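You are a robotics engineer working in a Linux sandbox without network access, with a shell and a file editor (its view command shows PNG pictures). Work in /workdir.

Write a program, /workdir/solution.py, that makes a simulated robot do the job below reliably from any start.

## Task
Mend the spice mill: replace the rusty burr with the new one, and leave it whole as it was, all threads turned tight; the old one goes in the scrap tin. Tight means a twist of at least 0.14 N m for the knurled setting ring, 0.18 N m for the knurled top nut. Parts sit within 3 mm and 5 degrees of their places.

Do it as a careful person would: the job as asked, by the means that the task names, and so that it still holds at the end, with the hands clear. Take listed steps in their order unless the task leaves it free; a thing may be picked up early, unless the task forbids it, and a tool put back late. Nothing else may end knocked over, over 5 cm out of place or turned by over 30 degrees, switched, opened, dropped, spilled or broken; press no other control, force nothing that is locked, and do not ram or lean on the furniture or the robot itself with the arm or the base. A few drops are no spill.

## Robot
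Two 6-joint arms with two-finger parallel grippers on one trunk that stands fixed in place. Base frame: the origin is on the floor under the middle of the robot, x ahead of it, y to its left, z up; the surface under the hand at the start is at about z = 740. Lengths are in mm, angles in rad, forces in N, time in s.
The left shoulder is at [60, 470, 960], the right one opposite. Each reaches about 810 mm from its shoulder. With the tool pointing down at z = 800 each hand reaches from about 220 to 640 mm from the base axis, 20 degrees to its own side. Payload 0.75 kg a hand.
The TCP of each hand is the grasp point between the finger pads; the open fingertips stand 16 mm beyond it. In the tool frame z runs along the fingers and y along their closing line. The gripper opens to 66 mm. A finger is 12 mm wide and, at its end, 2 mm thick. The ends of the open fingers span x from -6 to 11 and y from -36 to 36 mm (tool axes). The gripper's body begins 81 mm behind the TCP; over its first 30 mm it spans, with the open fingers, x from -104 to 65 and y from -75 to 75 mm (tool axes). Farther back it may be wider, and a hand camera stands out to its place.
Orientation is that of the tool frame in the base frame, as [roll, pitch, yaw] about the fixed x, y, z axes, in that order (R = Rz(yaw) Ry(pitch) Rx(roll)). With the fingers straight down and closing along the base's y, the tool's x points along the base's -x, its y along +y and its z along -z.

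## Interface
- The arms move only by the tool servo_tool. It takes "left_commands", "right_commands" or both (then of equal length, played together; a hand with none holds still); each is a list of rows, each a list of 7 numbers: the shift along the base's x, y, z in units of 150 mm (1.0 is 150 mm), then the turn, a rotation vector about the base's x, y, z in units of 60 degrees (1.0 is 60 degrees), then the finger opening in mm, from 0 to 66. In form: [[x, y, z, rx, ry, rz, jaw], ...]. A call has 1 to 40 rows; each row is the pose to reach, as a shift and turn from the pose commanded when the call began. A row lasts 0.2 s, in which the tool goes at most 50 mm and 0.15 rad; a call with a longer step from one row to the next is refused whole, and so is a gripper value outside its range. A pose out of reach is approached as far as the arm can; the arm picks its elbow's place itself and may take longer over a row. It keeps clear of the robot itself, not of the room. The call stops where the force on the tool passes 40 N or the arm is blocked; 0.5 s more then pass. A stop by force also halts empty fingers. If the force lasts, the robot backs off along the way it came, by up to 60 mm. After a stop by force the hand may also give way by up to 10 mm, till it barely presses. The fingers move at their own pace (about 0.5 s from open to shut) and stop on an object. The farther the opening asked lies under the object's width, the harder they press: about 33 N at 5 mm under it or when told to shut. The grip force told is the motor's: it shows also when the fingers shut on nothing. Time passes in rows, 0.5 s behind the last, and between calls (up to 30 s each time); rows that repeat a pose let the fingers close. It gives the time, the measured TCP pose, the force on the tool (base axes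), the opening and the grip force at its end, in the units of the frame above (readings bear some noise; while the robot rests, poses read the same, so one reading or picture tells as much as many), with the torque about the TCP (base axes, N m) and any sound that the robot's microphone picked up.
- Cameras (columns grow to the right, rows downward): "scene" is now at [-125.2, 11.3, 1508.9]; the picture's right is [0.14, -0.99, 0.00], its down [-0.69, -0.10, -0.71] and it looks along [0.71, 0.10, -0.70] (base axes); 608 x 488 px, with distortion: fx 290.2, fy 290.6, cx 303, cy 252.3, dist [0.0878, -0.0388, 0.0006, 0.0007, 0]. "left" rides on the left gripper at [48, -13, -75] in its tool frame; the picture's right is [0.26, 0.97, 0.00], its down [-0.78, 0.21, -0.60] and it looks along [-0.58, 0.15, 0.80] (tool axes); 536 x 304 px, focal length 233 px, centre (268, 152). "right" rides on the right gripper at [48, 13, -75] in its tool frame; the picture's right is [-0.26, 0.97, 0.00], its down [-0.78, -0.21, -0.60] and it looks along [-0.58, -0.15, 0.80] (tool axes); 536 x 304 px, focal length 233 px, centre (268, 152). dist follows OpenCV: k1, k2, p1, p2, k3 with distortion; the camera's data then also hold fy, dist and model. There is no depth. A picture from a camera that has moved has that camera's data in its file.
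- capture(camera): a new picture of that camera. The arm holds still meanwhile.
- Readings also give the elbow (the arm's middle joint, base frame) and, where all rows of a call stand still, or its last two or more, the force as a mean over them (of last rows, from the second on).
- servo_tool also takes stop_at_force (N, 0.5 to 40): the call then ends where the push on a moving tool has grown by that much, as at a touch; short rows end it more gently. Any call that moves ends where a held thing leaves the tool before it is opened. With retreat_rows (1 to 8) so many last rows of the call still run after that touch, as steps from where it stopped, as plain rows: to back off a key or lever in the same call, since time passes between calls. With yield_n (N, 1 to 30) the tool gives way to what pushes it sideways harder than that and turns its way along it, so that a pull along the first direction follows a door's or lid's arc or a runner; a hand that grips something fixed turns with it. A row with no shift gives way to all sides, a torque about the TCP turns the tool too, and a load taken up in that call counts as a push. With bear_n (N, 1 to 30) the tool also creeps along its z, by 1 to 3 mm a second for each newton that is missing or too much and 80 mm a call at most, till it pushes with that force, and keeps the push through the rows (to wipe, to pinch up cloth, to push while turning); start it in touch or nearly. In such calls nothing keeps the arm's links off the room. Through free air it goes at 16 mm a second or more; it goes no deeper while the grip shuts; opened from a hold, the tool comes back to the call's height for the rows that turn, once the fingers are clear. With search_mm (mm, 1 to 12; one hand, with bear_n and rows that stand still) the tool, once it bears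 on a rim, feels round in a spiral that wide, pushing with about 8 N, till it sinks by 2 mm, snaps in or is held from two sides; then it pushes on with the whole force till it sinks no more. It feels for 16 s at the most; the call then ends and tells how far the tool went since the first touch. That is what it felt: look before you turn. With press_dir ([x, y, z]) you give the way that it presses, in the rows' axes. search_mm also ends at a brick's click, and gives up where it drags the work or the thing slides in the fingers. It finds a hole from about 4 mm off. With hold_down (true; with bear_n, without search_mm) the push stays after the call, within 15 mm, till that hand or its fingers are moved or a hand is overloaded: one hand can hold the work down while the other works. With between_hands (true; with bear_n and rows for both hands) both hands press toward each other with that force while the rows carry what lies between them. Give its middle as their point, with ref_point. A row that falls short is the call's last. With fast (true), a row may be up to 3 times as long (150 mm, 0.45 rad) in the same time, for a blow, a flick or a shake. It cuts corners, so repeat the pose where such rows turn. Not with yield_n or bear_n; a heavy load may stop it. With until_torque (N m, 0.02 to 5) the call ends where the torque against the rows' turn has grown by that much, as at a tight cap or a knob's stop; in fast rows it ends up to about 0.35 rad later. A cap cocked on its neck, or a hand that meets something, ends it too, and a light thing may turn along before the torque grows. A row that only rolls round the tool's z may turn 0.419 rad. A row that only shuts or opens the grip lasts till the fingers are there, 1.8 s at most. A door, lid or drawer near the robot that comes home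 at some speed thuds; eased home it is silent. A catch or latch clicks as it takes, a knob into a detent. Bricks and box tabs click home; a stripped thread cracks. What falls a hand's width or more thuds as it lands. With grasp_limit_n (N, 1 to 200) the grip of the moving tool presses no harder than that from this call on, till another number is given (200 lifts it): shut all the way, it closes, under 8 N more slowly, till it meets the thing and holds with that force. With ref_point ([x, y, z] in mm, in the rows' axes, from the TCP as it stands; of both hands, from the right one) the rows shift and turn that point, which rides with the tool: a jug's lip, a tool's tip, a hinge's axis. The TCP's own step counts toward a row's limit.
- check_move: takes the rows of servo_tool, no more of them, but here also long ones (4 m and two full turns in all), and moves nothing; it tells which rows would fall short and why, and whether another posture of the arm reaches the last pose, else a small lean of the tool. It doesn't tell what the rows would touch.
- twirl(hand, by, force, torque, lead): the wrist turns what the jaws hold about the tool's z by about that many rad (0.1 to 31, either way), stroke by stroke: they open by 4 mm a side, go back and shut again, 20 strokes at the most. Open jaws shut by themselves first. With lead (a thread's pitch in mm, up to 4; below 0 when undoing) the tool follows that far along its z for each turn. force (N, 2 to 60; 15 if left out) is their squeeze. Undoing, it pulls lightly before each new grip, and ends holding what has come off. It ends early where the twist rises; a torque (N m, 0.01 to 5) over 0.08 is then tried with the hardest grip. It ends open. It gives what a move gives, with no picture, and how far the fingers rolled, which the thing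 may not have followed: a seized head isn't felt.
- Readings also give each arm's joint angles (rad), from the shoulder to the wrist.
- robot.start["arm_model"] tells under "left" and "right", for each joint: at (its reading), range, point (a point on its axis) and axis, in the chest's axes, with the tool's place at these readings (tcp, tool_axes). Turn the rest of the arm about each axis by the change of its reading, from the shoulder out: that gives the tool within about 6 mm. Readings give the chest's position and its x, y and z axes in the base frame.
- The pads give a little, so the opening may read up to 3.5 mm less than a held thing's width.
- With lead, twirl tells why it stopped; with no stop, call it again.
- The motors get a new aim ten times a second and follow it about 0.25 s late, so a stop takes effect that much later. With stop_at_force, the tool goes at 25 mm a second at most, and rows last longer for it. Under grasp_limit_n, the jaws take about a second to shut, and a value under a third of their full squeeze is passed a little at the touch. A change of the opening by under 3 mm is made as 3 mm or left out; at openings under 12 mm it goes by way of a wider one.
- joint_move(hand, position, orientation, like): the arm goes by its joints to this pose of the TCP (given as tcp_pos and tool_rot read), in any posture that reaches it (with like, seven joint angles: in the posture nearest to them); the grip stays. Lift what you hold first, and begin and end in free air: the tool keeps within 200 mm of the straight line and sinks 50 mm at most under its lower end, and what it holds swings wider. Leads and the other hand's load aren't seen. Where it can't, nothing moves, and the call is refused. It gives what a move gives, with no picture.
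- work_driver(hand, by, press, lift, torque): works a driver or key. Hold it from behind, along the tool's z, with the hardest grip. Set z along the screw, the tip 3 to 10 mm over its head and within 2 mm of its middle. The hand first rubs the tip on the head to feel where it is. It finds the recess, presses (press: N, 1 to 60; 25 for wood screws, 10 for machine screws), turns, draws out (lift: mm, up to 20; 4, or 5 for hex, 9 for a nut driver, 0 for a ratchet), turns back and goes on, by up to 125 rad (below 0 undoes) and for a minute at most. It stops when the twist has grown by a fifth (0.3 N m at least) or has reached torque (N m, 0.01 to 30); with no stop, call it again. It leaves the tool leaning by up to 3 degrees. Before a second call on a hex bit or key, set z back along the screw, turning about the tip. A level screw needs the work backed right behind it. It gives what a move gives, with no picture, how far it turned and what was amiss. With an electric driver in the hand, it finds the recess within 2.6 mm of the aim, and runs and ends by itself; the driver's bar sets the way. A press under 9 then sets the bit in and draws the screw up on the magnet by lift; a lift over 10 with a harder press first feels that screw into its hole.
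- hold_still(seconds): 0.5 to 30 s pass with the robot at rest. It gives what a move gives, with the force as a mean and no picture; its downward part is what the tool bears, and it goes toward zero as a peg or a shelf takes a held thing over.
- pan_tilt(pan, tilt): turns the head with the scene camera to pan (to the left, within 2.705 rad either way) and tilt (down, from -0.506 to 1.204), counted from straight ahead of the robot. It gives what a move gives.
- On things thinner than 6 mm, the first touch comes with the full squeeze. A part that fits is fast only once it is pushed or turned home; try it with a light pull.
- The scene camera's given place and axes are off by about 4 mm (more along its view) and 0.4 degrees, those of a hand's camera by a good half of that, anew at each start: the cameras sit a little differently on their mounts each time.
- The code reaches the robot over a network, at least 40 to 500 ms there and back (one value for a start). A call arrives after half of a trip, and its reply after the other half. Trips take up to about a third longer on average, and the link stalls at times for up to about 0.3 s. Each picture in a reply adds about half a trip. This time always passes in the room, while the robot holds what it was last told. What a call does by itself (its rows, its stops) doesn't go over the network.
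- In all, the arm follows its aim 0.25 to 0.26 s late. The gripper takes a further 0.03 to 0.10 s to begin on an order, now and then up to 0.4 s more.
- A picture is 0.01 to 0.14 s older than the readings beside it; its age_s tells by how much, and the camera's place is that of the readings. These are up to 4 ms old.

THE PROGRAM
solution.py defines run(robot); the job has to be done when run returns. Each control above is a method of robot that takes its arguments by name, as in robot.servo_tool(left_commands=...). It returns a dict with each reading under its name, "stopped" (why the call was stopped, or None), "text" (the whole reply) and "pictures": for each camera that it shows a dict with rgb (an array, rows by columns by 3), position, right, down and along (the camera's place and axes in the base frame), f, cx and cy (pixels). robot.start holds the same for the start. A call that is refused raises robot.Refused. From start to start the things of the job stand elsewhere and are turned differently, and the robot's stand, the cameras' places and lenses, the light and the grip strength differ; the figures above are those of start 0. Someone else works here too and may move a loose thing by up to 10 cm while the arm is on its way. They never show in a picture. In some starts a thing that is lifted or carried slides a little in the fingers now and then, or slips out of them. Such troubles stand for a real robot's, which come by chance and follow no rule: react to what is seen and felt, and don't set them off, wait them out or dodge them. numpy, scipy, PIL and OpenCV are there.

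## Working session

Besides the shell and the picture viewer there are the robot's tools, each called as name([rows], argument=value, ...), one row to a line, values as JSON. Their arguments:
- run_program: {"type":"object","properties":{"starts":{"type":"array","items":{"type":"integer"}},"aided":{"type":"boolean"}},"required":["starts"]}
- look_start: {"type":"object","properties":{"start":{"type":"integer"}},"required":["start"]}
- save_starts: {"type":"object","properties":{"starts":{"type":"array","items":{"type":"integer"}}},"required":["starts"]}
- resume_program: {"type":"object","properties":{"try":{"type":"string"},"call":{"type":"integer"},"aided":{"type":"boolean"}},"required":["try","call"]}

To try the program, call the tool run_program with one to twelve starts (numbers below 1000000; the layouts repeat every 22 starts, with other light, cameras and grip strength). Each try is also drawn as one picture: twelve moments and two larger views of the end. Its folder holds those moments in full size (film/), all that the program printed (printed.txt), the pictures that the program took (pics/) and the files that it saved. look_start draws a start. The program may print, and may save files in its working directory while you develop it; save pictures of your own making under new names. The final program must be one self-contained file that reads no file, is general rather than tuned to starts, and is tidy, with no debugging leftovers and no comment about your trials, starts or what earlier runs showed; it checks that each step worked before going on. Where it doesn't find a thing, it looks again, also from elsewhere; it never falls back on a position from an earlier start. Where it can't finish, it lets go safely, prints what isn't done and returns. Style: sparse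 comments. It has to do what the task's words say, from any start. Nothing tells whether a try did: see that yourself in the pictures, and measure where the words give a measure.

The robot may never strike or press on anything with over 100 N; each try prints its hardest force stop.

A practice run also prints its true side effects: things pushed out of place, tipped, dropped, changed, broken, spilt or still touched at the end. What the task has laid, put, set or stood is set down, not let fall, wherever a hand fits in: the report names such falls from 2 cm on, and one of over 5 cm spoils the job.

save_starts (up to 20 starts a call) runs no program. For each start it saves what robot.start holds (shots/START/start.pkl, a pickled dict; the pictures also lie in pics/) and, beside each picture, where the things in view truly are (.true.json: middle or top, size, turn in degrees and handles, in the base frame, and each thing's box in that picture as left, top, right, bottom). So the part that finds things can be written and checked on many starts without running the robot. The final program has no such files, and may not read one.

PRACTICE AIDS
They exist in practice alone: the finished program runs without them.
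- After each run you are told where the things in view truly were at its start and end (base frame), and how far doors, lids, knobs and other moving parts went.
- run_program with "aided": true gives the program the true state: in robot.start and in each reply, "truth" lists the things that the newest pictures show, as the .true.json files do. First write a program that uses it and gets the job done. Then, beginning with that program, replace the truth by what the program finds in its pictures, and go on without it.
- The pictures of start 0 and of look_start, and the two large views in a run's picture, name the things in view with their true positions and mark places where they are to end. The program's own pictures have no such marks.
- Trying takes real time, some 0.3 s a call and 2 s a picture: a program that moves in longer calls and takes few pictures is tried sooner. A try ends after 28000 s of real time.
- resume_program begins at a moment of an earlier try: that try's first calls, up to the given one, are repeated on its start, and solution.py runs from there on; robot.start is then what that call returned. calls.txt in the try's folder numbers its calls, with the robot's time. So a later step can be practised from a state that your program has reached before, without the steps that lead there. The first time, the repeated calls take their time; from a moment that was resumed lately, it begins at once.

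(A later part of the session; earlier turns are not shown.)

```bash
cd /workdir/src; cat bench.py
```

```text
from arm import *

FAR_LEAN = 0.4

# Views as lean, roll and the TCP's distance above the thing.
CLOSE_VIEWS = (0.1, -1.1, 55), (0.1, 1.1, 55)
ROUND_VIEWS = ((0.3, 0, 170), (0.25, 0, 70), (0.1, -1.4, 60), (0.1, -2.8, 60), (0.65, -1.0, 90), (0.65, 0.9, 90),
               (0.1, 2.4, 60), (0.1, 1.1, 55))

# Changes of lean and roll for another look, as where glare hides a thing.
SIDESTEPS = (0.2, 0.7), (0.35, -0.6), (0, 1.5)


class Bench:
    """What is where, and the looks that tell."""

    def __init__(self, robot):
        self.link = Link(robot)
        self.left, self.right = Arm(self.link, 'left'), Arm(self.link, 'right')
        self.places, self.lettering = {}, None
        self.mounted = {part: upright(0, 0, part.seat) for part in (OLD_BURR, *ON_TOP)}

    # What is known

    @property
    def clamped(self):
        return NUT in self.mounted and self.mounted[NUT][2, 3] < NUT.seat + 0.1

    def looks(self, part):
        return DROOPING_CRANK if part is CRANK and not self.clamped else part.fitted or part.shape

    def model(self, thing, without=None):
        model = [(thing.shape, thing.at)]
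        if thing is MILL:
            model += [(self.looks(part), T) for part, T in self.mounted.items() if part is not without]
        if thing is TRAY and not self.as_it_lies(NEW_BURR):
            model.append((NEW_BURR.shape, upright(0, 0, FLOOR)))
        return model

    def as_it_lies(self, part):
        return next((thing for thing in part.family if thing in self.places), None)

    def lies_in(self, T, box, margin=0):
        return box in self.places and np.all(abs(apply(inv(self.places[box]), T[:3, 3])[:2]) < box.inside - margin)

    def note(self, thing, T):
        """Records that the thing rests under T, on the table or in the tray or the tin."""
        boxed = thing.width and (self.lies_in(T, TRAY) or self.lies_in(T, TIN))
        self.places.pop(self.as_it_lies(thing), None)
        self.places[thing] = upright(T[0, 3], T[1, 3], TABLE + FLOOR * bool(boxed), yaw_of(T))

    def around(self, thing=None):
        """The other things that stand on the table."""
        away = [thing, *self.mounted, *(arm.held for arm in self.link.arms)]
        return [other for other in self.places if not any(member in away for member in other.family)]

    def others(self, pic, thing, arm=None):
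        """The rest of what is known to be near the camera's view, in its frame."""
        view = inv(pic.camera)
        others = [entry for other in self.around(thing) for entry in placed(self.model(other), view @ self.places[other])]
        if arm and arm.held not in (None, thing):
            others += placed(self.model(arm.held), inv(arm.lens) @ arm.grip)
        return others

    def cloud(self, thing):
        return corners_of(placed(self.model(thing), self.places[thing]))

    def has_room(self, tools, thing=None, margin=12):
        """Whether the hand keeps off the table and the things in each of the tool's poses; the fingers may meet this one."""
        clouds = {other: self.cloud(other) for other in self.around()}
        points = np.vstack(list(clouds.values()))
        needs = np.vstack([np.tile((other is not thing, margin, margin), (len(X), 1)) for other, X in clouds.items()])
        corners = [corner for box in HAND[1:] for corner in product(*box.T)]
        for tool in tools:
            X = apply(inv(tool), points)[:, None]
            gaps = norm(np.maximum(np.maximum(HAND[:, 0] - X, X - HAND[:, 1]), 0), axis=2)
            if np.any(gaps < needs) or apply(tool, corners)[:, 2].min() < TABLE + 11:
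                return False
        return True

    # Getting about

    def rest(self, *arms):
        for arm in arms:
            goal = arm.stance(arm.points[0] * (1, 1, 0) + (280, 70, TABLE + 310))
            if norm(gap(arm.tool, arm.forward(goal))[:3]) > 30:
                arm.travel(goal)

    def use(self, arm):
        self.rest(*(other for other in self.link.arms if other is not arm))
        return arm

    def approach(self, arm, goal, thing, jaw):
        """Goes to a stance at the thing: just over its top if the way is short and free, else high up."""
        way = [arm.forward(q) for q in np.linspace(arm.q, goal, 12)]
        low = apart(way[0], way[-1]) < 130 and thing not in (MILL, *self.mounted) and self.has_room(way, thing)
        arm.travel(goal, TABLE + thing.height + 25 if low else TRANSIT, jaw)

    def view(self, arm, thing, place, lean, roll, distance):
        for far in distance + np.arange(0, 200, 20):
            goal = arm.stance(place[:3, 3] + (0, 0, thing.height), lean, roll, (12 - 0.48 * far, 0, far))
            if self.has_room([arm.forward(goal)], thing, 20):
                break
        self.approach(arm, goal, thing, None if arm.held else OPEN)
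        return arm.look()

    # Finding things

    def spot(self, pic, thing, T, radius, spread, reaches=(6, 4, 3, 2)):
        """The best fit of the thing near T, leaving out what the other things cover."""
        for other in self.around(thing):
            if other is not HANDOVER and not (thing.width and other in (TRAY, TIN)):
                pic.hide(apply(inv(pic.camera), self.cloud(other)))
        return best_fit(pic, self.model(thing), T, np.diag(spread) ** 2, radius, thing.period / 2,
                        self.others(pic, thing), reaches)

    def candidates(self, thing):
        """Places where the head's camera may show the thing, with scores; it should have bare wood round it."""
        for pan, tilt in (0.05, 0.85), (-0.25, 0.8), (0.35, 0.8):
            self.link.call('pan_tilt', pan=pan, tilt=tilt)
            pic = self.link.capture('scene')
            points, room = bare_table(pic)
            for _ in range(3):
                fit = self.spot(pic, thing, upright(540, 60, TABLE), 400, (8, 8, .1, .001, .001, .3), (3, 2, 2))
                if fit:
                    T = pic.camera @ fit.pose
                    ring = abs(norm(points - T[:3, 3], axis=1) - thing.radius - 15) < 10
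                    yield fit.score * min(1, np.sum(room[ring] > 0) / (0.55 * ring.sum() + 1)), T
                    pic.hide(corners_of(placed(self.model(thing), fit.pose)))

    def scene_search(self, thing):
        self.rest(self.left, self.right)
        found = [(0.4, None)]
        for score, T in self.candidates(thing):
            found.append((score, T))
            if score > 0.65:
                break
        _, T = max(found, key=lambda entry: entry[0])
        if T is None:
            raise Trouble(f'the {thing.name} is not to be seen')
        self.note(thing, T)

    def recognise(self, arm, thing, place):
        """Looks closely at the place; records how the part lies there, if it does."""
        pics = [self.view(arm, thing, place, *view) for view in CLOSE_VIEWS]
        found = []
        for member in thing.family:
            fits = [self.spot(pic, member, place, 30, (4, 4, 2, .02, .02, .2)) for pic in pics]
            if all(fits):
                found.append((np.mean([fit.likeness for fit in fits]), member, pics[1].camera @ fits[1].pose))
        score, member, T = max(found, key=lambda entry: entry[0], default=(0, None, None))
        if score > 0.4:
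            self.note(member, T)
        return score > 0.4

    def hide_clutter(self, pic, part, place):
        """Masks what is neither wood, tray nor tin, and too broad to be the part."""
        odd = 1 - bare_wood(pic)
        for box in {TRAY, TIN} & set(self.places):
            odd &= 1 - pic.hull(apply(inv(pic.camera), self.cloud(box)))
        size = (1.4 * (part.radius + part.middle) + 8) * pic.f / norm(place[:3, 3] - pic.camera[:3, 3])
        pic.hidden |= cv2.dilate(cv2.morphologyEx(odd, cv2.MORPH_OPEN, disc(size)), disc(4))

    def hand_search(self, arm, thing):
        """Looks round the thing's last known place with the hand's camera, and then farther off."""
        last, refuted = self.places[thing], []
        tries = [(last, roll) for roll in np.array([0, 1, -1]) * (2.1 if last[0, 3] < 590 else 0.9)]
        tries += [(moved(last, 210 * np.cos(turn), 210 * np.sin(turn)), 0) for turn in np.arange(6) * np.pi / 3]
        for place, roll in tries[:9 if thing.width else 3]:
            if place[0, 3] < 250 or arm.distance(place[:3, 3]) > 760:
                continue
            pic = self.view(arm, thing, place, 0.2, roll, 230 - thing.height / 2)
            if thing.width:
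                self.hide_clutter(pic, thing.family[0], place)
            for member in sorted(thing.family, key=lambda member: member is not thing):
                fit = self.spot(pic, member, place, 150, (5, 5, 3, .02, .02, .2))
                T = fit and pic.camera @ fit.pose
                if fit and fit.score > 0.45 and all(apart(T, other) > 25 for other in refuted):
                    if len(thing.family) == 1:
                        return self.note(thing, T)
                    if self.recognise(arm, thing, upright(*T[:2, 3], TABLE)):
                        return
                    refuted.append(T)
        self.scene_search(thing)

    # Measuring

    def sight(self, survey, thing, pic):
        T, spread = survey.expect(pic.q)
        radius, swing = 3 * np.sqrt(np.diag(spread)[[0, 5]]) + (2, 0)
        fit = best_fit(pic, self.model(thing), pic.camera @ T, 4 * spread, radius, min(swing, thing.period / 2),
                       self.others(pic, thing, survey.arm))
        return bool(fit and fit.likeness > 0.4 and survey.add(pic.q, fit))

    def glance(self, arm, thing, pic, drift=3.0, swing=0.03):
        """Corrects the thing's place from one picture; tells whether it was seen."""
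        survey = Survey(arm, self.places[thing], drift, swing)
        seen = self.sight(survey, thing, pic)
        self.note(thing, survey.place)
        return seen

    def locate(self, arm, thing, views, drift=6.0, swing=0.03):
        """Measures the thing's place from the views, searching for it if need be, and returns the pictures."""
        known = arm.errors, arm.doubt
        for sidestep in SIDESTEPS:
            survey, pics, missed = Survey(arm, self.places[thing], drift, swing), [], 0
            for lean, roll, distance in views:
                for view in (lean, roll), (lean + sidestep[0], roll - sidestep[1] * np.copysign(1, roll)):
                    pic = self.view(arm, thing, survey.place, *view, distance)
                    if self.sight(survey, thing, pic):
                        pics.append(pic)
                        break
                else:
                    missed += 1
                    if missed > len(pics) / 2:
                        break
            else:
                self.note(thing, survey.place)
                for pic in pics:
                    pic.camera = arm.camera(pic.q, arm.errors)
                return pics
            arm.errors, arm.doubt, drift, swing = *known, 10, 0.3
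            if sidestep != SIDESTEPS[-1]:
                self.hand_search(arm, thing)
            if thing not in self.places:
                break
        raise Trouble(f'the {thing.name} could not be measured')

    def on_spindle(self, pic, part, T):
        """The part's model, its pose T on the mill and the rest of the mill, in the camera's frame."""
        mill = inv(pic.camera) @ self.places[MILL]
        return [(part.fitted or part.shape, HERE)], mill @ T, placed(self.model(MILL, without=part), mill)

    def best_turn(self, part, pics, height, swing):
        """The part's pose on the spindle at this height, turned as the pictures show it."""
        poses = [upright(0, 0, height, yaw) for yaw in np.arange(-swing, swing + 0.01, 0.02)]
        return max(poses, key=lambda T: sum(evidence(pic, *self.on_spindle(pic, part, T)) for pic in pics))

    def measure(self, part, pics, T, spread):
        """How like the part the pictures are near its pose T on the spindle, and at which height."""
        fits = [(0, T[2, 3])] * len(pics)
        for i, pic in enumerate(pics):
            model, start, others = self.on_spindle(pic, part, T)
            if fit := refine(pic, model, start, np.diag(spread) ** 2, others):
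                fits[i] = fit.likeness, (T @ inv(start) @ fit.pose)[2, 3]
        return np.mean(fits, 0)

    def read_lettering(self):
        """Sees how the body is turned, by comparing the lettering round its waist with the first sight of it."""
        arm, mill = self.left, self.places[MILL]
        front = apply(mill, (0, -110, 140))
        arm.travel(arm.stance(front, 0.1, wrap(yaw_of(mill) + np.pi / 2 - arm.bearing(front))), jaw=OPEN)
        pic = arm.look()
        (body, *parts), T = self.model(MILL), inv(pic.camera) @ mill
        fit = refine(pic, [body], T, np.diag([3, 3, 2, 0.01, 0.01, 1e-4]) ** 2, placed(parts, T))
        if not fit:
            raise Trouble('the front of the mill is not to be seen')
        step, slack = 0.005, 140
        turn, z = np.meshgrid(np.arange(-1.6, 1.6, step), np.arange(35, 58))
        strip = pic.sample(pic.project(apply(fit.pose, np.dstack([37 * np.sin(turn), -37 * np.cos(turn), z]))))[..., 0]
        strip = strip - cv2.blur(strip, (61, 1))
        if self.lettering is None:
            self.lettering = strip[3:-3, slack:-slack]
        _, match, _, (column, _) = cv2.minMaxLoc(cv2.matchTemplate(strip, self.lettering, cv2.TM_CCOEFF_NORMED))
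        if match > 0.5:
            turn = upright(0, 0, 0, (column - slack) * step)
            self.places[MILL] = mill @ turn
            self.mounted = {part: inv(turn) @ T for part, T in self.mounted.items()}

    def inspect(self):
        """Measures where the mill is, and how its body, its hopper and its crank are turned."""
        pics = self.locate(self.use(self.left), MILL, CLOSE_VIEWS, drift=3)
        for part, swing in (HOPPER, 1.56), (CRANK, 0.48):
            if part in self.mounted and (part is HOPPER or self.clamped):
                self.mounted[part] = self.best_turn(part, pics, part.seat, swing)
        self.read_lettering()
        return pics

    def check_grip(self, arm, pic):
        """Sees how the held part sits in the fingers; tells whether that is nearly as it was gripped."""
        part, before, axes = arm.held, arm.grip, block_diag(arm.grip[:3, :3], arm.grip[:3, :3])
        sway = 0.1 if part is CRANK else 0.02
        spread = axes.T @ np.diag([1, 0.3, 0.7, 0.01, sway, 0.1 * bool(part.period) + 0.001]) ** 2 @ axes
        shape = part.fitted if part.fitted and apart(arm.tool, self.places[MILL]) < 40 else part.shape
        starts = [moved(before, dx, 0, dz) for dx, dz in ((0, 0), (-3, 0), (3, 0), (0, 4), (0, 8))]
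        starts += [turned(before, before[:3, :3] @ (0, -droop, 0), (0, 0, 10)) for droop in (0.25, 0.5) if part is CRANK]
        best = 0.3, before
        for start in starts:
            fit = refine(pic, [(shape, HERE)], inv(arm.lens) @ start, spread, self.others(pic, part, arm), (4, 3, 2))
            if fit:
                score = fit.likeness - 0.03 * norm(gap(before, arm.lens @ fit.pose) * (1, 1, 1, 5, 5, 0))
                best = max(best, (score, arm.lens @ fit.pose), key=lambda entry: entry[0])
        arm.grip = best[1]
        return norm(gap(before, arm.grip)[:3]) < 7 and norm(gap(before, arm.grip)[3:5]) < 0.2

    def free_spots(self, part, arms, yaw=0.0, room_wanted=65):
        """Places on the bare table that the arms reach, near the mill first; yaw counts from the first arm's bearing."""
        middles, room = bare_table(self.link.capture('scene'))
        yaws = yaw + arms[0].bearing(middles.T)
        feet = middles - part.middle * np.c_[np.cos(yaws), np.sin(yaws), 0 * yaws]
        for other in self.around(part):
            room = np.minimum(room, norm(middles - apply(self.places[other], (other.middle, 0, 0)), axis=1) - other.radius)
        to_mill = norm(feet - self.places[MILL][:3, 3], axis=1)
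        cost = to_mill + 3 * np.maximum(part.radius + room_wanted - room, 0) + 10 * np.maximum(part.berth - to_mill, 0)
        for arm in arms:
            farthest = 545 + 290 * (FAR_LEAN if arm is self.right else part.lean)
            cost += 10 * abs(arm.distance(feet) - np.clip(arm.distance(feet), 320, farthest))
        cost[(room < part.radius + 25) | (middles[:, 0] < 275 + part.radius)] = np.inf
        while cost.min() < 900:
            best = cost.argmin()
            yield upright(*feet[best], yaws[best])
            cost[norm(feet - feet[best], axis=1) < 30] = np.inf
        raise Trouble(f'there is no room for the {part.name}')
```

```bash
cd /workdir/src; cat job.py
```

```text
from bench import *

STROKE, TIGHT, ATTEMPTS = 2.7, 0.27, 8
PINCH, BACK_OFF = np.array([4, 0, 11]), pose((0, 0, -55))


class Job(Bench):
    def __init__(self, robot):
        super().__init__(robot)
        self.done, self.lost, self.doubts = set(), [], Counter()

    def steps(self):
        """Each step, as a method with its arguments, and what it is for."""
        return {(self.overview,): 'find the mill and the tin',
                (self.find_spare,): 'find the new burr',
                (self.measure_mill,): 'measure the mill',
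                **{(self.take_off, part): f'take off the {part.name}' for part in (*ON_TOP[::-1], OLD_BURR)},
                (self.scrap,): 'put the rusty burr in the scrap tin',
                (self.fetch,): 'fetch the new burr',
                **{(self.put_on, part): f'fit the {part.name}' for part in (NEW_BURR, HOPPER)},
                (self.align_hopper,): 'set the hopper straight',
                **{(self.put_on, part): f'fit the {part.name}' for part in ON_TOP[1:]},
                (self.align_crank,): 'set the crank straight'}

    def overview(self):
        for arm in self.link.arms:
            arm.anchor()
        self.scene_search(MILL)
        self.scene_search(TIN)

    def find_spare(self):
        arm = self.right
        arm.forget()
        self.places.pop(self.as_it_lies(NEW_BURR), None)
        self.scene_search(TRAY)
        self.locate(arm, TRAY, ROUND_VIEWS, swing=0.15)
        self.note(NEW_BURR, self.places[TRAY])
        self.locate(arm, NEW_BURR, CLOSE_VIEWS)
        self.touch(arm, self.places[NEW_BURR][:3, 3], OPEN)

    def measure_mill(self):
        arm = self.use(self.left)
        arm.forget()
        self.locate(arm, MILL, ROUND_VIEWS, swing=1.1)
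        self.places[HANDOVER] = next(self.free_spots(OLD_BURR, self.link.arms))
        self.touch(arm, self.on_mill(MILL.height)[:3, 3], 0)
        self.locate(arm, MILL, CLOSE_VIEWS, drift=3)
        self.read_lettering()

    def touch(self, arm, point, jaw):
        """Touches a surface of known height with the fingertips, to learn how far they are from the camera."""
        tip = np.array([4, 0, FINGERTIP])
        above = arm.stance(point + (0, 0, 14), 0, 0, tip)
        arm.travel(above, point[2] + 50, jaw)
        arm.settle(above, tip, across=1.5, along=4)
        if not arm.lower(arm.raised(above, -12), 18) or abs(apply(arm.tool, tip)[2] - point[2]) > 11:
            raise Trouble('the fingertips did not touch where they should')
        arm.learn_height(tip, point[2])
        arm.go(arm.raised(above, 35), 80, OPEN)

    # Gripping and letting go

    def rolls_for(self, arm, part, *places):
        """The wrist's rolls for gripping a part at the first place and holding it at the others, best first."""
        if not part.period:
            return [STROKE * bool(part.pitch), 1.4, 0, -1.4, -STROKE]
        rolls = [[wrap(yaw_of(T) + flip - arm.bearing(T[:3, 3])) for T in places] for flip in (0, np.pi)]
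        return [first for first, *_ in sorted(rolls, key=lambda some: np.abs(some).max())]

    def gripping(self, arm, part, place, roll, lean=None):
        pads = (1 if part.pitch else 2.5, 0, 10)
        return arm.stance(apply(place, (0, 0, part.grip - 10)), part.lean if lean is None else lean, roll, pads)

    def holding(self, arm, place, roll=None):
        """The stance that holds the part upright at the place, turned like it unless it is round or a roll is given."""
        mouth, held = (0, 0, arm.held.bore), arm.tool @ arm.grip
        if roll is None:
            turn = yaw_of(place) - arm.bearing(place[:3, 3]) - yaw_of(held) + arm.bearing(held[:3, 3])
            roll = wrap(arm.roll_of(arm.tool) + turn) if arm.held.period else arm.spin
        return arm.stance(apply(place, mouth), arm.lean, roll, apply(arm.grip, mouth))

    def shut_on(self, arm, part, place, goal):
        """Grips the part, trying higher if the fingers meet something wider and lower if they miss it."""
        arm.go(goal, 30)
        for _ in range(3):
            arm.settle(goal, (0, 0, 10))
            if norm(gap(arm.tool, arm.forward(goal))[:3]) > 7:
                raise Trouble(f'the fingers did not get round the {part.name}')
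            if part not in self.mounted and part.grip < FINGERTIP + 5:  # a low part is taken with the tips on the table
                touched = arm.lower(arm.raised(goal, -3), 11)
                floor = apply(arm.tool, (4, 0, FINGERTIP))[2] - place[2, 3]
                if not touched or floor > 7:
                    raise Trouble(f'the fingertips did not meet the table at the {part.name}')
                place = moved(place, dz=floor)
            arm.relax(jaw=0)
            excess = arm.reading('opening') - part.width
            if abs(excess) < 1.7:
                return arm.hold(part, place, arm.lean_of(goal))
            arm.relax(part.width + SLACK)
            goal = arm.raised(goal, 3 * np.sign(excess))
        raise Trouble(f'the fingers missed the {part.name}')

    def handy(self, arm, part, lean):
        """The roll with which the arm can take the part as it stands, or None."""
        for roll in self.rolls_for(arm, part, self.places[part], self.places[MILL]) if part in self.places else ():
            with suppress(Trouble):
                goal = self.gripping(arm, part, self.places[part], roll, lean)
                if arm.lean_of(goal) < 2.5 * lean + 0.03 and self.has_room([arm.forward(goal)], part):
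                    return roll

    def pick(self, arm, part, lean):
        for _ in range(5):
            if self.handy(arm, part, lean) is None:
                self.shift(self.as_it_lies(part), arm)
                continue
            roll = self.handy(arm, part, lean)
            self.locate(self.use(arm), part, ((0.1, roll, 200), (0.1, roll, 45)), drift=8, swing=0.08)
            roll = self.handy(arm, part, lean)
            if roll is not None:
                goal = self.gripping(arm, part, self.places[part], roll, lean)
                self.approach(arm, arm.raised(goal, 6), part, part.width + SLACK)
                self.shut_on(arm, part, self.places[part], goal)
                return arm.rise()
        raise Trouble(f'the {part.name} lies badly')

    def set_down(self, arm, place):
        part = arm.held
        arm.travel(self.holding(arm, moved(place, dz=22)))
        self.check_grip(arm, arm.look())
        if not arm.lower(self.holding(arm, moved(place, dz=-2)), 16) or abs(self.height(arm) + TABLE - place[2, 3]) > 10:
            raise Trouble(f'the {part.name} did not come to rest where it should')
        self.note(part, arm.tool @ arm.grip)
        arm.let_go()
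        self.locate(arm, part, ((arm.lean, arm.roll_of(arm.tool), 45),), drift=3, swing=0.05)

    def lay_aside(self, arm):
        part, T = arm.held, arm.tool @ arm.grip
        arms = [arm]
        if part in (OLD_BURR, NEW_BURR):
            self.places.pop(HANDOVER, None)
            arms = self.link.arms
        spots = self.free_spots(part, arms, yaw_of(T) - arm.bearing(T[:3, 3]))
        self.set_down(arm, next(spot for spot in spots if self.has_room([arm.forward(self.holding(arm, spot))], margin=20)))

    # Parts that lie badly

    def pinches(self, arm, thing, point, yaws):
        """The ways to pinch at the point with a level closing line, as yaw, pitch and the tool's pose."""
        for yaw, pitch in product(yaws, np.linspace(-0.9, 0.9, 19)):
            tool = upright(*point, yaw) @ pose(R=rot((0, pitch, 0)) @ DOWN) @ pose(-PINCH)
            way = [tool] + [moved(tool @ BACK_OFF, dz=dz) for dz in (0, 50, 100, 150)]
            if self.has_room(way, thing) and all(arm.reach(T) is not None for T in way[:2]):
                yield yaw, pitch, tool

    def plan_shift(self, arm, thing, arms):
        """The tool's poses for taking the part and for putting it down in the open, tipped toward upright if it can be."""
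        place, plans = self.places[thing], []
        turns = np.arange(0, 6, np.pi if 0 < thing.tipped < np.pi else np.pi / 6)
        takes = list(self.pinches(arm, thing, apply(place, thing.waist), yaw_of(place) + turns))
        for spot in islice(self.free_spots(thing, arms, room_wanted=120), 4 * bool(takes)):
            puts = list(self.pinches(arm, thing, apply(spot, (0, 0, 12)), yaw_of(spot) + np.array([0.5, -0.5]) * np.pi))
            for (yaw, first, take), (_, last, put), member in product(takes, puts, thing.family):
                tipped = abs(wrap(np.copysign(thing.tipped, np.cos(yaw - yaw_of(place))) + last - first))
                miss = abs(tipped - member.tipped)
                if miss < (0.15 if member.tipped else 0.55):
                    plans.append((5 * member.tipped + 3 * miss + abs(first) + abs(last) - len(puts) / 20, take, put))
        if not plans:
            raise Trouble(f'the hand cannot get at the {thing.name}')
        return min(plans, key=lambda plan: plan[0])[1:]

    def shift(self, thing, taker):
        """Moves a part to where the taker can get at it, and turns it toward upright."""
        waist = apply(self.places[thing], thing.waist)
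        arm = min(self.link.arms, key=lambda arm: arm.distance(waist) + 120 * (arm is not taker))
        self.rest(*self.link.arms)
        take, put = self.plan_shift(arm, thing, [arm, taker])
        arm.travel(arm.reach(take @ BACK_OFF), jaw=thing.width + SLACK + 4)
        self.glance(arm, thing, arm.look(), drift=5)
        take = moved(take, *(apply(self.places[thing], thing.waist) - waist))
        goal = arm.inverse(take, arm.q)
        arm.go(goal, 40)
        arm.settle(goal, PINCH)
        arm.relax(jaw=0)
        if arm.reading('opening') > 12:
            arm.hold(thing, self.places[thing], None)
        else:
            arm.relax(thing.width + SLACK)
        arm.go(arm.inverse(take @ BACK_OFF, arm.q), 80)
        if arm.held:
            goal = arm.raised(arm.reach(put), 32)
            arm.travel(goal)
            arm.lower(goal, 50)
            self.note(thing, arm.tool @ pose(PINCH))
            arm.let_go()
            arm.go(arm.inverse(arm.tool @ BACK_OFF, arm.q), 80)
        self.hand_search(arm, thing)

    # Taking the mill apart

    def on_mill(self, height):
        return moved(self.places[MILL], dz=height)

    def height(self, arm):
        return (arm.tool @ arm.grip)[2, 3] - TABLE

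    def place_of(self, part):
        return self.places[MILL] @ self.mounted[part]

    def close_in(self, part, roll):
        """From just above the part, sees whether the mill has slid, and grips."""
        arm = self.left
        self.glance(arm, MILL, arm.look())
        self.shut_on(arm, part, self.place_of(part), self.gripping(arm, part, self.place_of(part), roll))

    def grasp_on_mill(self, part, roll=None):
        arm = self.left
        roll = self.rolls_for(arm, part, self.place_of(part))[0] if roll is None else roll
        arm.travel(arm.raised(self.gripping(arm, part, self.place_of(part), roll), 12), jaw=part.width + SLACK)
        self.close_in(part, roll)

    def regrip(self, part, roll):
        arm = self.left
        arm.let_go()
        arm.go(arm.raised(arm.q, 12), 60)
        arm.roll(roll)
        self.close_in(part, roll)

    def wound(self, part, angle):
        """Records that the part was turned on its thread by this angle; tells whether it is at the top."""
        top = part.seat + part.thread
        height = np.clip(self.mounted[part][2, 3] + part.pitch * angle / 2 / np.pi, part.seat, top)
        self.mounted[part] = upright(0, 0, height)
        return height == top

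    def comes_loose(self):
        """Pulls lightly at the held part, and lets up if it stays."""
        arm = self.left
        z = arm.tool[2, 3]
        for pull in 7, 11, 15, 19:
            arm.go(arm.raised(arm.q, z + pull - arm.tool[2, 3]), 20)
            if arm.tool[2, 3] > z + 4:
                return True
            if arm.reading('ft_force')[2] < -9:
                break
        arm.relax()
        return False

    def unscrew(self, part):
        self.grasp_on_mill(part, -STROKE)
        for _ in range(16):
            self.left.roll(STROKE)
            if self.wound(part, 2 * STROKE) and self.comes_loose():
                return
            self.regrip(part, -STROKE)
        raise Trouble(f'the {part.name} does not come loose')

    def lift_off(self):
        arm = self.left
        arm.go(self.holding(arm, self.on_mill(TIP - arm.held.bore + 10), arm.spin), 70)
        del self.mounted[arm.held]
        arm.rise()

    def take_off(self, lowest):
        """Takes the part off the mill, after whatever is above it."""
        for part in [part for part in reversed(self.mounted) if part.seat >= lowest.seat]:
            self.done.discard((self.put_on, part))
            self.inspect()
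            if part.pitch:
                self.unscrew(part)
            else:
                self.grasp_on_mill(part)
            self.lift_off()
            self.lay_aside(self.left)

    # The burrs

    def is_scrapped(self):
        return self.lies_in(self.places[self.as_it_lies(OLD_BURR)], TIN, 10)

    def scrap(self):
        arm = self.right
        self.scene_search(TIN)
        self.locate(arm, TIN, ((FAR_LEAN, 0, 190), (FAR_LEAN, 0, 90)), drift=10, swing=0.15)
        if not self.is_scrapped():
            self.pick(arm, OLD_BURR, arm.lean_of(self.gripping(arm, OLD_BURR, self.places[TIN], 0, FAR_LEAN)))
            self.set_down(arm, moved(self.places[TIN], dz=FLOOR))
            self.locate(arm, TIN, ((FAR_LEAN, 0, 90),), drift=4, swing=0.05)
        if not self.is_scrapped():
            raise Trouble('the rusty burr is not in the tin')

    def fetch(self):
        if self.handy(self.left, NEW_BURR, NEW_BURR.lean) is None or self.lies_in(self.places[NEW_BURR], TRAY):
            self.locate(self.use(self.right), TRAY, ((0.25, 0, 170),), drift=6, swing=0.05)
            self.pick(self.right, NEW_BURR, FAR_LEAN)
            self.lay_aside(self.right)
        self.inspect()

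    # Putting the mill together

    def over_spindle(self, height):
        return self.holding(self.left, self.on_mill(height), STROKE if self.left.held.pitch else None)

    def line_up(self, part):
        """Brings the held part's bore just over the spindle's tip."""
        arm, entry = self.left, TIP - part.bore
        arm.travel(self.over_spindle(entry + 30))
        pic = arm.look()
        if not self.check_grip(arm, pic):
            raise Trouble(f'the {part.name} has slid in the fingers')
        if not self.glance(arm, MILL, pic, drift=2, swing=0.004):
            self.locate(arm, MILL, CLOSE_VIEWS, drift=3)
            arm.travel(self.over_spindle(entry + 30))
        arm.go(self.over_spindle(entry + 6), 60)
        arm.settle(self.over_spindle(entry + 6), apply(arm.grip, (0, 0, part.bore)), across=0.8, along=2.5)

    def feel(self):
        """Lets the arm feel for the hole; tells whether the part sank."""
        arm, before = self.left, self.height(self.left)
        arm.send([arm.aim] * 3, bear_n=6, search_mm=4, press_dir=[0, 0, -1])
        return self.height(arm) < before - 1.5

    def slide_down(self, part):
        """Lowers the part past the spindle's steps, till it is pressed lightly on its seat or its thread."""
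        arm, rest = self.left, part.seat + part.thread
        self.mounted[part] = upright(0, 0, rest)
        past = [step - part.bore - 7 for step in (TIP, SHOULDER, FLATS) if step - part.bore - 7 > rest]
        for height in past + [rest - 3, rest - 6, rest - 9, rest - 9]:
            if height < self.height(arm) and arm.meets(self.over_spindle(height), 20 if height > 100 else 40):
                if self.height(arm) < rest + 2:
                    return
                if not self.feel():
                    break
        if abs(self.height(arm) - rest) > 4.5:
            raise Trouble(f'the {part.name} does not go down the spindle')
        arm.lower(arm.raised(arm.q, -4), 8)

    def catch_thread(self, part):
        arm = self.left
        for _ in range(2):
            arm.roll(-STROKE, 0.3)
            if not self.comes_loose():
                return self.wound(part, -2 * STROKE)
            arm.roll(STROKE)
            arm.lower(self.over_spindle(part.seat + part.thread), 8)
            self.feel()
            arm.lower(arm.raised(arm.q, -4), 8)
        raise Trouble(f'the {part.name} does not catch its thread')

    def tighten(self, part, friction):
        """Turns on in small steps till the twist is well over what is asked, but not so far that the mill spins."""
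        arm, twists = self.left, np.zeros(1)
        while len(twists) < 12 and twists[-2:].mean() < TIGHT and sum(twists > 0.11) < 5:
            arm.roll(arm.aim[5] - 0.11)
            twists = np.r_[twists, arm.reading('torque')[2] - friction]
        return np.sort(twists)[-2:].mean() > part.torque + 0.03

    def screw_down(self, part):
        arm, free, stopped, tight = self.left, [], False, False
        for _ in range(24):
            if arm.q[5] < -1.5:
                self.regrip(part, STROKE)
            before = arm.q[5]
            if stopped:
                stopped, tight = False, self.tighten(part, np.clip(np.mean(free or [0.07]), 0.04, 0.1))
            elif arm.roll(-STROKE, 0.3, until_torque=0.1):
                free.append(float(arm.reading('torque')[2]))
            else:
                stopped = True
            self.wound(part, arm.q[5] - before)
            if tight and self.mounted[part][2, 3] > part.seat + 2.5:
                raise Trouble(f'the {part.name} jams on its thread')
            if tight:
                self.mounted[part] = upright(0, 0, part.seat)
                return
        raise Trouble(f'the {part.name} does not get tight')

    def redo(self, step, fault):
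        """Has a step done again, though not over and over."""
        self.doubts[step] += 1
        if self.doubts[step] < 4:
            self.done.discard(step)
            raise Trouble(fault)
        print(f'Left as it is: {fault}.')

    def put_on(self, part):
        arm = self.left
        self.take_off(part)
        self.pick(arm, part, part.lean)
        self.line_up(part)
        self.slide_down(part)
        if part.pitch:
            self.catch_thread(part)
            self.screw_down(part)
        arm.let_go()
        pics = self.inspect()
        if part in (HOPPER, RING, NUT):
            likeness, _ = self.measure(part, pics, self.mounted[part], (0.5, 0.5, 1.5, 0.02, 0.02, 0.05))
            if likeness < 0.3:
                self.redo((self.put_on, part), f'the {part.name} does not seem to be seated')
        if part is RING and abs(yaw_of(self.mounted[HOPPER])) > 0.07:
            self.redo((self.align_hopper,), 'the hopper seems to be turned')

    def align_hopper(self):
        arm = self.left
        self.take_off(RING)
        for _ in range(4):
            self.inspect()
            if abs(yaw_of(self.mounted[HOPPER])) < 0.04:
                return
            self.grasp_on_mill(HOPPER)
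            arm.go(arm.q - np.r_[[0] * 5, yaw_of(inv(self.places[MILL]) @ arm.tool @ arm.grip)])
            arm.let_go()

    def align_crank(self):
        """The nut drags the crank round by its play: eases the nut, sets the crank right and tightens the nut again."""
        arm, aim = self.left, 0.0
        for tries_left in 2, 1, 0:
            self.inspect()
            turn = yaw_of(self.mounted[CRANK])
            if self.clamped and abs(turn) < 0.06:
                return
            if not tries_left:
                return self.redo((self.align_crank,), 'the crank seems to be askew')
            aim = np.clip(aim - 0.3 * turn, -0.07, 0.07)
            self.grasp_on_mill(NUT, -STROKE)
            self.wound(NUT, 1.4)
            arm.roll(1.4 - STROKE)
            arm.let_go()
            knob = self.on_mill(CRANK.seat) @ upright(0, 0, 0, aim) @ pose((-80, 0, 24))
            goal = arm.stance(knob[:3, 3], 0, self.rolls_for(arm, CRANK, knob)[0], (2.5, 0, 10))
            arm.travel(goal, jaw=56)
            arm.settle(goal, (0, 0, 10))
            arm.relax(jaw=0)
            arm.relax(jaw=56)
            self.grasp_on_mill(NUT, STROKE)
            self.screw_down(NUT)
            arm.let_go()

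    # When a step fails

    def find(self, arm, part):
        """Looks for a part that fell: on the spindle if it fell near it, else on the table."""
        thing = self.as_it_lies(part)
        if arm is self.left and apart(self.places[thing], self.places[MILL]) < 60:
            pics = [self.view(arm, MILL, self.places[MILL], *view) for view in CLOSE_VIEWS]
            heights = [h for h in (FLATS - part.bore, SHOULDER - part.bore) if h > part.seat + part.thread]
            poses = [self.best_turn(part, pics, h, part.period / 2) for h in heights + [part.seat + part.thread]]
            likeness, height, yaw = max((*self.measure(part, pics, T, (0.5, 0.5, 4, 0.05, 0.05, 0.1)), yaw_of(T)) for T in poses)
            if likeness > 0.4:
                self.mounted[part] = upright(0, 0, height, yaw)
                return
        self.hand_search(arm, thing)

    def free_hand(self, arm):
        """Sets down what the hand holds, or leaves it on the mill, and goes up."""
        part = arm.held
        if part and (arm.has_dropped() or arm.lean is None):
            if not arm.has_dropped():
                arm.lower(arm.q, 250)
            self.mounted.pop(part, None)
            self.note(part, arm.tool @ arm.grip)
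            self.lost.append((arm, part.family[0]))
        elif part and (part not in self.mounted or self.comes_loose()):
            if part in self.mounted:
                self.lift_off()
            self.lay_aside(arm)
        arm.let_go()
        arm.rise()

    def recover(self):
        for arm in self.link.arms:
            self.free_hand(arm)
        while self.lost:
            self.find(*self.lost[-1])
            self.lost.pop()

    def attempt(self, step, name, after_failure):
        try:
            if after_failure:
                self.recover()
            step[0](*step[1:])
        except Exception as trouble:
            print(f'Trying to {name}: {trouble}.')
            return False
        self.done.add(step)
        return True

    def withdraw(self):
        for arm in self.link.arms:
            with suppress(Exception):
                self.free_hand(arm)
            with suppress(Exception):
                if arm.held and not arm.has_dropped():
                    arm.lower(arm.q, 250)
                arm.let_go()
                self.rest(arm)

    def work(self):
        steps, failures, worked = self.steps(), Counter(), True
        while (left := [step for step in steps if step not in self.done]) and failures[left[0]] < ATTEMPTS:
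            worked = self.attempt(left[0], steps[left[0]], not worked)
            failures[left[0]] += not worked
        self.withdraw()
        print('Not done: ' + '; '.join(steps[step] for step in left) + '.' if left else 'The mill is mended.')


def run(robot):
    Job(robot).work()
```

```bash
cd /workdir/src; cat build.py devtail.py lg.sh vp.py vf.py; ls ../runs | tail -30
```

```text
import re,sys
ORDER=['geometry','vision','things','arm','bench','job']
def source():
    out=[]
    for name in ORDER:
        t=open(f'/workdir/src/{name}.py').read()
        if name!='geometry':
            t=re.sub(r'^from \w+ import \*\n','',t,count=1)
        out.append(t.strip('\n'))
    text=out[0]
    for t in out[1:]: text+='\n\n\n'+t
    return text+'\n'
if __name__=='__main__':
    text=source()
    if len(sys.argv)>1:
        text+='\n\n'+open('/workdir/src/devtail.py').read()
        for a in sys.argv[2:]: text+='\n'+a+'\n'
    open('/workdir/solution.py','w').write(text)
    compile(text,'solution.py','exec'); print(len(text.split('\n')),'lines')
# ---------------- dev tail ----------------
import pickle, time, io, traceback, os, sys
np.set_printoptions(precision=2, suppress=True, linewidth=200)
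RESUME = None
LOUD = ('PRINT', 'FOUND', 'ERROR')
_print = print
STOP = None
THINGS = {t.name: t for t in list(globals().values()) if isinstance(t, Thing)}
def nm(t): return t.name + '*' * t.family.index(t)
TRUE = {'mill': 'spice mill body', 'tray': 'spare part tray', 'scrap tin': 'scrap tin', 'rusty burr': 'rusty burr', 'new burr': 'new burr',
        'hopper': 'mill hopper', 'setting ring': 'knurled setting ring', 'crank': 'mill crank', 'top nut': 'knurled top nut'}
class D:
    n = 0; truth = {}; fits = []; log = None; job = None; t0 = time.time(); depth = 0
def say(*a):
    line = ' '.join(map(str, ('#%d %.0fs' % (D.n, D.job.link.last['time'] if D.job else 0), *a)))
    print(line, file=D.out, flush=True); print('  *', line, file=D.log)
    if any(k in line for k in LOUD): _print(line[:200])
def tr(thing):
    t = D.truth.get(TRUE.get(thing.name))
    if not t: return ''
    n, t = t
    c = t.get('centre') or t.get('top')
    return 'TRUE#%d %s foot %s yaw %s tilt %s' % (n, c[:2], t.get('foot_top_z', [0])[0], t['yaw'], t.get('tilt'))
def fmt(T): return '[%.1f %.1f %.1f] yaw %.1f tilt %.1f' % (*T[:3, 3], np.degrees(yaw_of(T)), np.degrees(tilt_of(T)))
CLASSES = {c.__name__: c for c in list(globals().values()) if isinstance(c, type) and c.__module__ == Thing.__module__}
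class P(pickle.Pickler):
    def persistent_id(s, o):
        if isinstance(o, Thing): return ('thing', o.name, o.family.index(o))
        if isinstance(o, type) and o.__name__ in CLASSES and CLASSES[o.__name__] is o: return ('class', o.__name__)
        if o is getattr(D, 'robot', D): return ('robot', '')
class U(pickle.Unpickler):
    def persistent_load(s, k): return {'thing': k[0] == 'thing' and THINGS[k[1]].family[k[2]], 'class': CLASSES.get(k[1]), 'robot': getattr(D, 'robot', None)}[k[0]]
def snap(tag):
    last = D.job.link.last
    D.job.link.last = {k: v for k, v in last.items() if k != 'pictures'}
    for a in D.job.link.arms: getattr(a, 'reply', {}).pop('pictures', None)
    done, D.job.done = D.job.done, [i for i, s in enumerate(D.job.steps()) if s in D.job.done]
    with open('snap_%04d_%s.pkl' % (D.n, tag), 'wb') as f: P(f).dump((D.n, D.job))
    D.job.done = done
    D.job.link.last = last
def wrap_method(cls, name, after=None, before=None):
    if not hasattr(cls, name): return
    inner = getattr(cls, name)
    def outer(self, *a, **k):
        if before: before(self, *a, **k)
        r = inner(self, *a, **k)
        if after: after(self, r, *a, **k)
        return r
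    setattr(cls, name, outer)
def after_call(self, r, name, **kw):
    D.n += 1
    for t in r.get('truth', []) if name == 'capture' else []: D.truth[t['name']] = (D.n, t)
    L = self.last
    rows = kw.get('left_commands') or kw.get('right_commands') or []
    side = 'right' if 'right_commands' in kw or kw.get('hand') == 'right' or kw.get('camera') == 'right' else 'left'
    arm = [a for a in self.arms if a.side == side]
    opts = {k: v for k, v in kw.items() if 'commands' not in k and k not in ('position', 'orientation', 'like')}
    extra = [l for l in r['text'].split('\n') if l and name != 'capture' and not any(l.startswith(k) for k in ('time', 'left_', 'right_', 'chest', 'head pan', 'left joints allow', 'right joints allow'))]
    if arm:
        a = arm[0]
        print(D.n, '%.1f' % L['time'], name[:5], side[0], len(rows), opts or '', 'p', a.tool[:3, 3].round(1), 'j6 %.2f' % a.q[5], 'F', a.reading('ft_force'), 'Tz', a.reading('torque')[2], 'o', a.reading('opening'), *extra, file=D.log, flush=True)
    for l in extra:
        if any(k in l.lower() for k in ('sound', 'left the tool', 'thud', 'crack', 'blocked', 'force on', 'reach')): say('>', l[:200])
wrap_method(Link, 'call', after_call)
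def after_look(self, pic): pic.n = D.n
wrap_method(Arm, 'look', after_look)
_refine = refine
def after_scene(self, r, thing): say('scene', thing.name, fmt(self.places[thing]), tr(thing))
wrap_method(Bench, 'scene_search', after_scene)
wrap_method(Bench, 'hand_search', lambda self, r, arm, thing: say('hand search', nm(self.as_it_lies(thing)), fmt(self.places[self.as_it_lies(thing)]), tr(thing)))
def yaws():
    y = lambda k: D.truth.get(TRUE[k], (0, {'yaw': np.nan}))[1]['yaw']
    return 'rel ' + ' '.join('%s %.0f' % (k[-5:], (y(k) - y('mill') + 180) % 360 - 180) for k in ('hopper', 'setting ring', 'crank', 'top nut') if THINGS[k] in D.job.mounted)
wrap_method(Bench, 'locate', lambda self, r, arm, thing, *a, **k: say('located', thing.name, fmt(self.places[thing]), tr(thing), yaws() if thing is MILL else ''))
_best = best_fit
def best_fit(pic, model, T, spread, radius, swing, others=(), *a, **k):
    t0 = time.process_time(); fit = _best(pic, model, T, spread, radius, swing, others, *a, **k)
    D.fits.append((D.n, pic.camera, None if not fit else (fit.pose, fit.likeness), [(s.bands, s.boxes, at) for s, at in model], [(s.bands, s.boxes, at) for s, at in others]))
    print('    fit', 'r %.0f swing %.2f cpu %.1f' % (radius, swing, time.process_time() - t0), fit and ('like %.2f score %.2f' % (fit.likeness, fit.score), fmt(pic.camera @ fit.pose)), file=D.log, flush=True)
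    D.fit = fit
    return fit
def after_sight(self, r, survey, thing, pic):
    if survey.arm.held and r: say('held sight', thing.name, 'like %.2f' % D.fit.likeness, fmt(survey.place))
    if not r: say('NOT sighted', thing.name, D.fit and 'like %.2f' % D.fit.likeness)
    print('    sight', r, 'misfit %.1f' % survey.misfit, file=D.log)
wrap_method(Bench, 'sight', after_sight)
def before_grip(self, arm, pic, *a, **k):
    D.grip = arm.grip.copy(); tones, pic.tones = pic.tones, None
    self.pic = pic; snap('grip'); del self.pic; pic.tones = tones
wrap_method(Bench, 'check_grip', lambda self, r, arm, *a, **k: say('grip', arm.held and arm.held.name, 'shift', arm.grip[:3, 3] - D.grip[:3, 3], 'turn', np.degrees(gap(D.grip, arm.grip)[3:]), 'now', fmt(arm.tool @ arm.grip), arm.held and tr(arm.held)), before_grip)
wrap_method(Bench, 'measure', lambda self, r, part, *a, **k: say('measure', part.name, 'like %.2f height %.1f' % tuple(r), tr(part)))
wrap_method(Job, 'set_down', None, lambda self, arm, place: say('spot', arm.held.name, fmt(place)))
wrap_method(Bench, 'inspect', lambda self, r: say('inspected', fmt(self.places[MILL]), ' '.join('%s %.1f' % (p.name, np.degrees(yaw_of(T))) for p, T in self.mounted.items() if p.period), 'match %.2f' % D.match, tr(MILL), yaws()))
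class CV:
    def __getattr__(s, k): return getattr(_cv2, k)
    def minMaxLoc(s, m): r = _cv2.minMaxLoc(m); D.match = r[1]; return r
_cv2, cv2 = cv2, CV()
wrap_method(Bench, 'recognise', lambda self, r, arm, thing, place: say('recognise', r, nm(self.as_it_lies(thing)), tr(thing)))
wrap_method(Job, 'plan_shift', lambda self, r, arm, thing, arms: say('FOUND shift', arm.side, nm(thing), 'take', r[0][:3, 3].round(), r[0][:3, 2], 'put', r[1][:3, 3].round(), r[1][:3, 2]))
wrap_method(Job, 'shut_on', lambda self, r, arm, part, place, goal: print('    shut miss', gap(arm.tool, arm.forward(goal))[:3], file=D.log))
wrap_method(Job, 'slide_down', lambda self, r, part: say('slid down', part.name, 'height error %.1f' % (self.height(self.left) - part.seat - part.thread), 'F', self.left.reading('ft_force')))
wrap_method(Job, 'feel', lambda self, r: say('feel', r, 'height %.1f' % self.height(self.left)), lambda self: say('blocked at %.1f' % self.height(self.left)))
wrap_method(Job, 'screw_down', lambda self, r, part: say('screwed', part.name, 'left %.1f' % (self.mounted[part][2, 3] - part.seat)))
wrap_method(Job, 'find', lambda self, r, arm, part: say('FOUND', part.name, 'on mill' if part in self.mounted else 'on table', tr(part)), None)
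def print(*a, **k):
    if k or not D.job: return _print(*a, **k)
    say('PRINT', *a)
    if sys.exc_info()[0]: traceback.print_exc(file=D.log)
    if len(D.job.link.last) and 'Trying' in a[0]: snap('fail%02d' % D.step)
wrap_method(Job, 'tighten', lambda self, r, part, *a: say('tighten', part.name, r, a))
wrap_method(Job, 'comes_loose', lambda self, r, *a: say('loose', r))
def before_learn(self, tip, z): D.e = self.errors.copy(); say('touch', self.side, 'error %.1f' % (apply(self.tool, tip)[2] - z), 'F', self.reading('ft_force'), 'lag %.1f' % (self.tool[2, 3] - self.forward(self.aim - SAG * self.load(self.q))[2, 3]))
wrap_method(Arm, 'learn_height', lambda self, r, tip, z: say('   mount', self.errors[12:15], 'was', D.e[12:15]), before_learn)
D.moves = []
def before_send(self, aims, *a, **k): D.before = (self.q.copy(), self.aim.copy(), SAG)
def after_send(self, r, aims, jaw=None, **k):
    D.moves.append(dict(n=D.n, side=self.side, q0=D.before[0], aim0=D.before[1], sag=D.before[2], aims=np.array(aims), q=self.q.copy(), load=self.load(self.q), by=sys._getframe(2).f_code.co_name,
                        free=sys._getframe(2).f_locals.get('free'), qr=self.reading('joint angles')[JOINTS] * self.signs, read=self.read, t=self.link.last['time'], text=self.link.last['text'], held=self.held and self.held.name, opts=k, F=self.reading('ft_force'), jaw=jaw))
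wrap_method(Arm, 'send', after_send, before_send)
_attempt = Job.attempt
def attempt(self, step, name, after_failure):
    D.step = i = list(self.steps()).index(step)
    if STOP is not None and i >= STOP: raise SystemExit
    if D.refail: after_failure, D.refail = True, False
    if not after_failure: snap('step%02d' % i)
    say('== step', i, name, 'wall %.0f' % (time.time() - D.t0))
    return _attempt(self, step, name, after_failure)
Job.attempt = attempt
def run(robot):
    D.robot, D.log, D.out, D.refail = robot, open('log.txt', 'w'), open('out.txt', 'w'), False
    try:
        if RESUME:
            D.n, D.job = U(open(RESUME, 'rb')).load(); D.step = int(RESUME[-6:-4]); D.refail = 'fail' in RESUME
            D.job.done = {s for i, s in enumerate(D.job.steps()) if i in D.job.done}
        else:
            D.job = Job(robot)
        D.job.work()
    except SystemExit:
        pass
    except Exception:
        traceback.print_exc(file=D.out); say('ERROR', traceback.format_exc().strip().split('\n')[-1])
    say('end, wall %.0f' % (time.time() - D.t0))
    pickle.dump(D.fits, open('fits.pkl', 'wb')); pickle.dump(D.moves, open('moves.pkl', 'wb'))
#!/bin/bash
# lg.sh run from to
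awk -v a=$2 -v b=$3 '/^[0-9]+ /{n=$1} n>=a && n<=b' /workdir/runs/$1*/log.txt | grep -v -E '^    (fit|sight)|captu' | sed -E "s/servo //; s/  */ /g; s/\[ /[/g; s/; the commanded pose is now the measured one//; s/stopped in row ([0-9]+) \((left|right) hand\)/STOP\1/; s/the (left|right) tool went since the first touch/went/; s/\{'bear_n[^}]*\}/SEARCH/; s/\{'until_torque[^}]*\}/UT/; s/joint . 0 \{'hand': '[a-z]*'\}/anchor/; s/ tilt 0.0//; s/stops so far[^N]*N//; s/it sank and bears again, or is held from two sides/sank/" | grep -v -E "^ (File|~|step\[|self\.|return|arm\.|raise|r = |if )|Traceback|\^\^|run_path" | cut -c1-${4:-190}
from vf import *
run=glob.glob('/workdir/runs/%s*'%sys.argv[1])[0]
ims=[]
for n in map(int,sys.argv[2:]):
    p=load_pic(run,n)
    ims.append(label(np.ascontiguousarray(show(p.rgb,S=2)[::-1,::-1][:, 200:880] if p.size[0]==536 else show(p.rgb,S=2)[300:908,270:950]),str(n)))
grid(ims,min(3,len(ims)))
import sys,os
from devkit import *
def load_pic(run,n):
    calls=[int(l.split()[0]) for l in open(run+'/calls.txt') if 'capture' in l]
    files=sorted(glob.glob(run+'/pics/*.png'),key=lambda f:int(os.path.basename(f).split('_')[0]))
    f=files[calls.index(n)-len(calls)]
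    d=json.load(open(f[:-4]+'.json')); d['rgb']=cv2.imread(f)[...,::-1].copy()
    return Picture(d)
def shp(b,x):
    s=Shape(); s.bands,s.boxes=b,x; return s
if __name__=='__main__':
    run=glob.glob('/workdir/runs/%s*'%sys.argv[1])[0]; lo,hi=int(sys.argv[2]),int(sys.argv[3]); half=int(sys.argv[4]) if len(sys.argv)>4 else 100
    ims=[]
    for n,cam,fit,model,others in pickle.load(open(run+'/fits.pkl','rb')):
        if not lo<=n<=hi: continue
        pic=load_pic(run,n); model=[(shp(b,x),at) for b,x,at in model]; others=[(shp(b,x),at) for b,x,at in others]
        if fit:
            uv=outline(pic,model,fit[0],others)[1]
            ims.append(label(crop(pic,[uv],uv.mean(0) if len(uv) else pic.centre,half,max(1,int(round(200/half))),flip=False),'%d %.2f'%(n,fit[1])))
        else: ims.append(label(crop(pic,[],pic.centre,half,max(1,int(round(200/half))),flip=False),'%d none'%n))
    grid(ims,min(4,len(ims)))
035_start41
035_start42
036_start42
037_start42
038_start30
038_start31
038_start32
038_start33
038_start34
038_start35
038_start36
038_start37
038_start39
038_start40
038_start41
038_start43
039_start31
040_start32
041_start30
041_start36
041_start44
041_start45
041_start46
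041_start47
041_start48
041_start49
041_start50
041_start51
041_start52
041_start53
```

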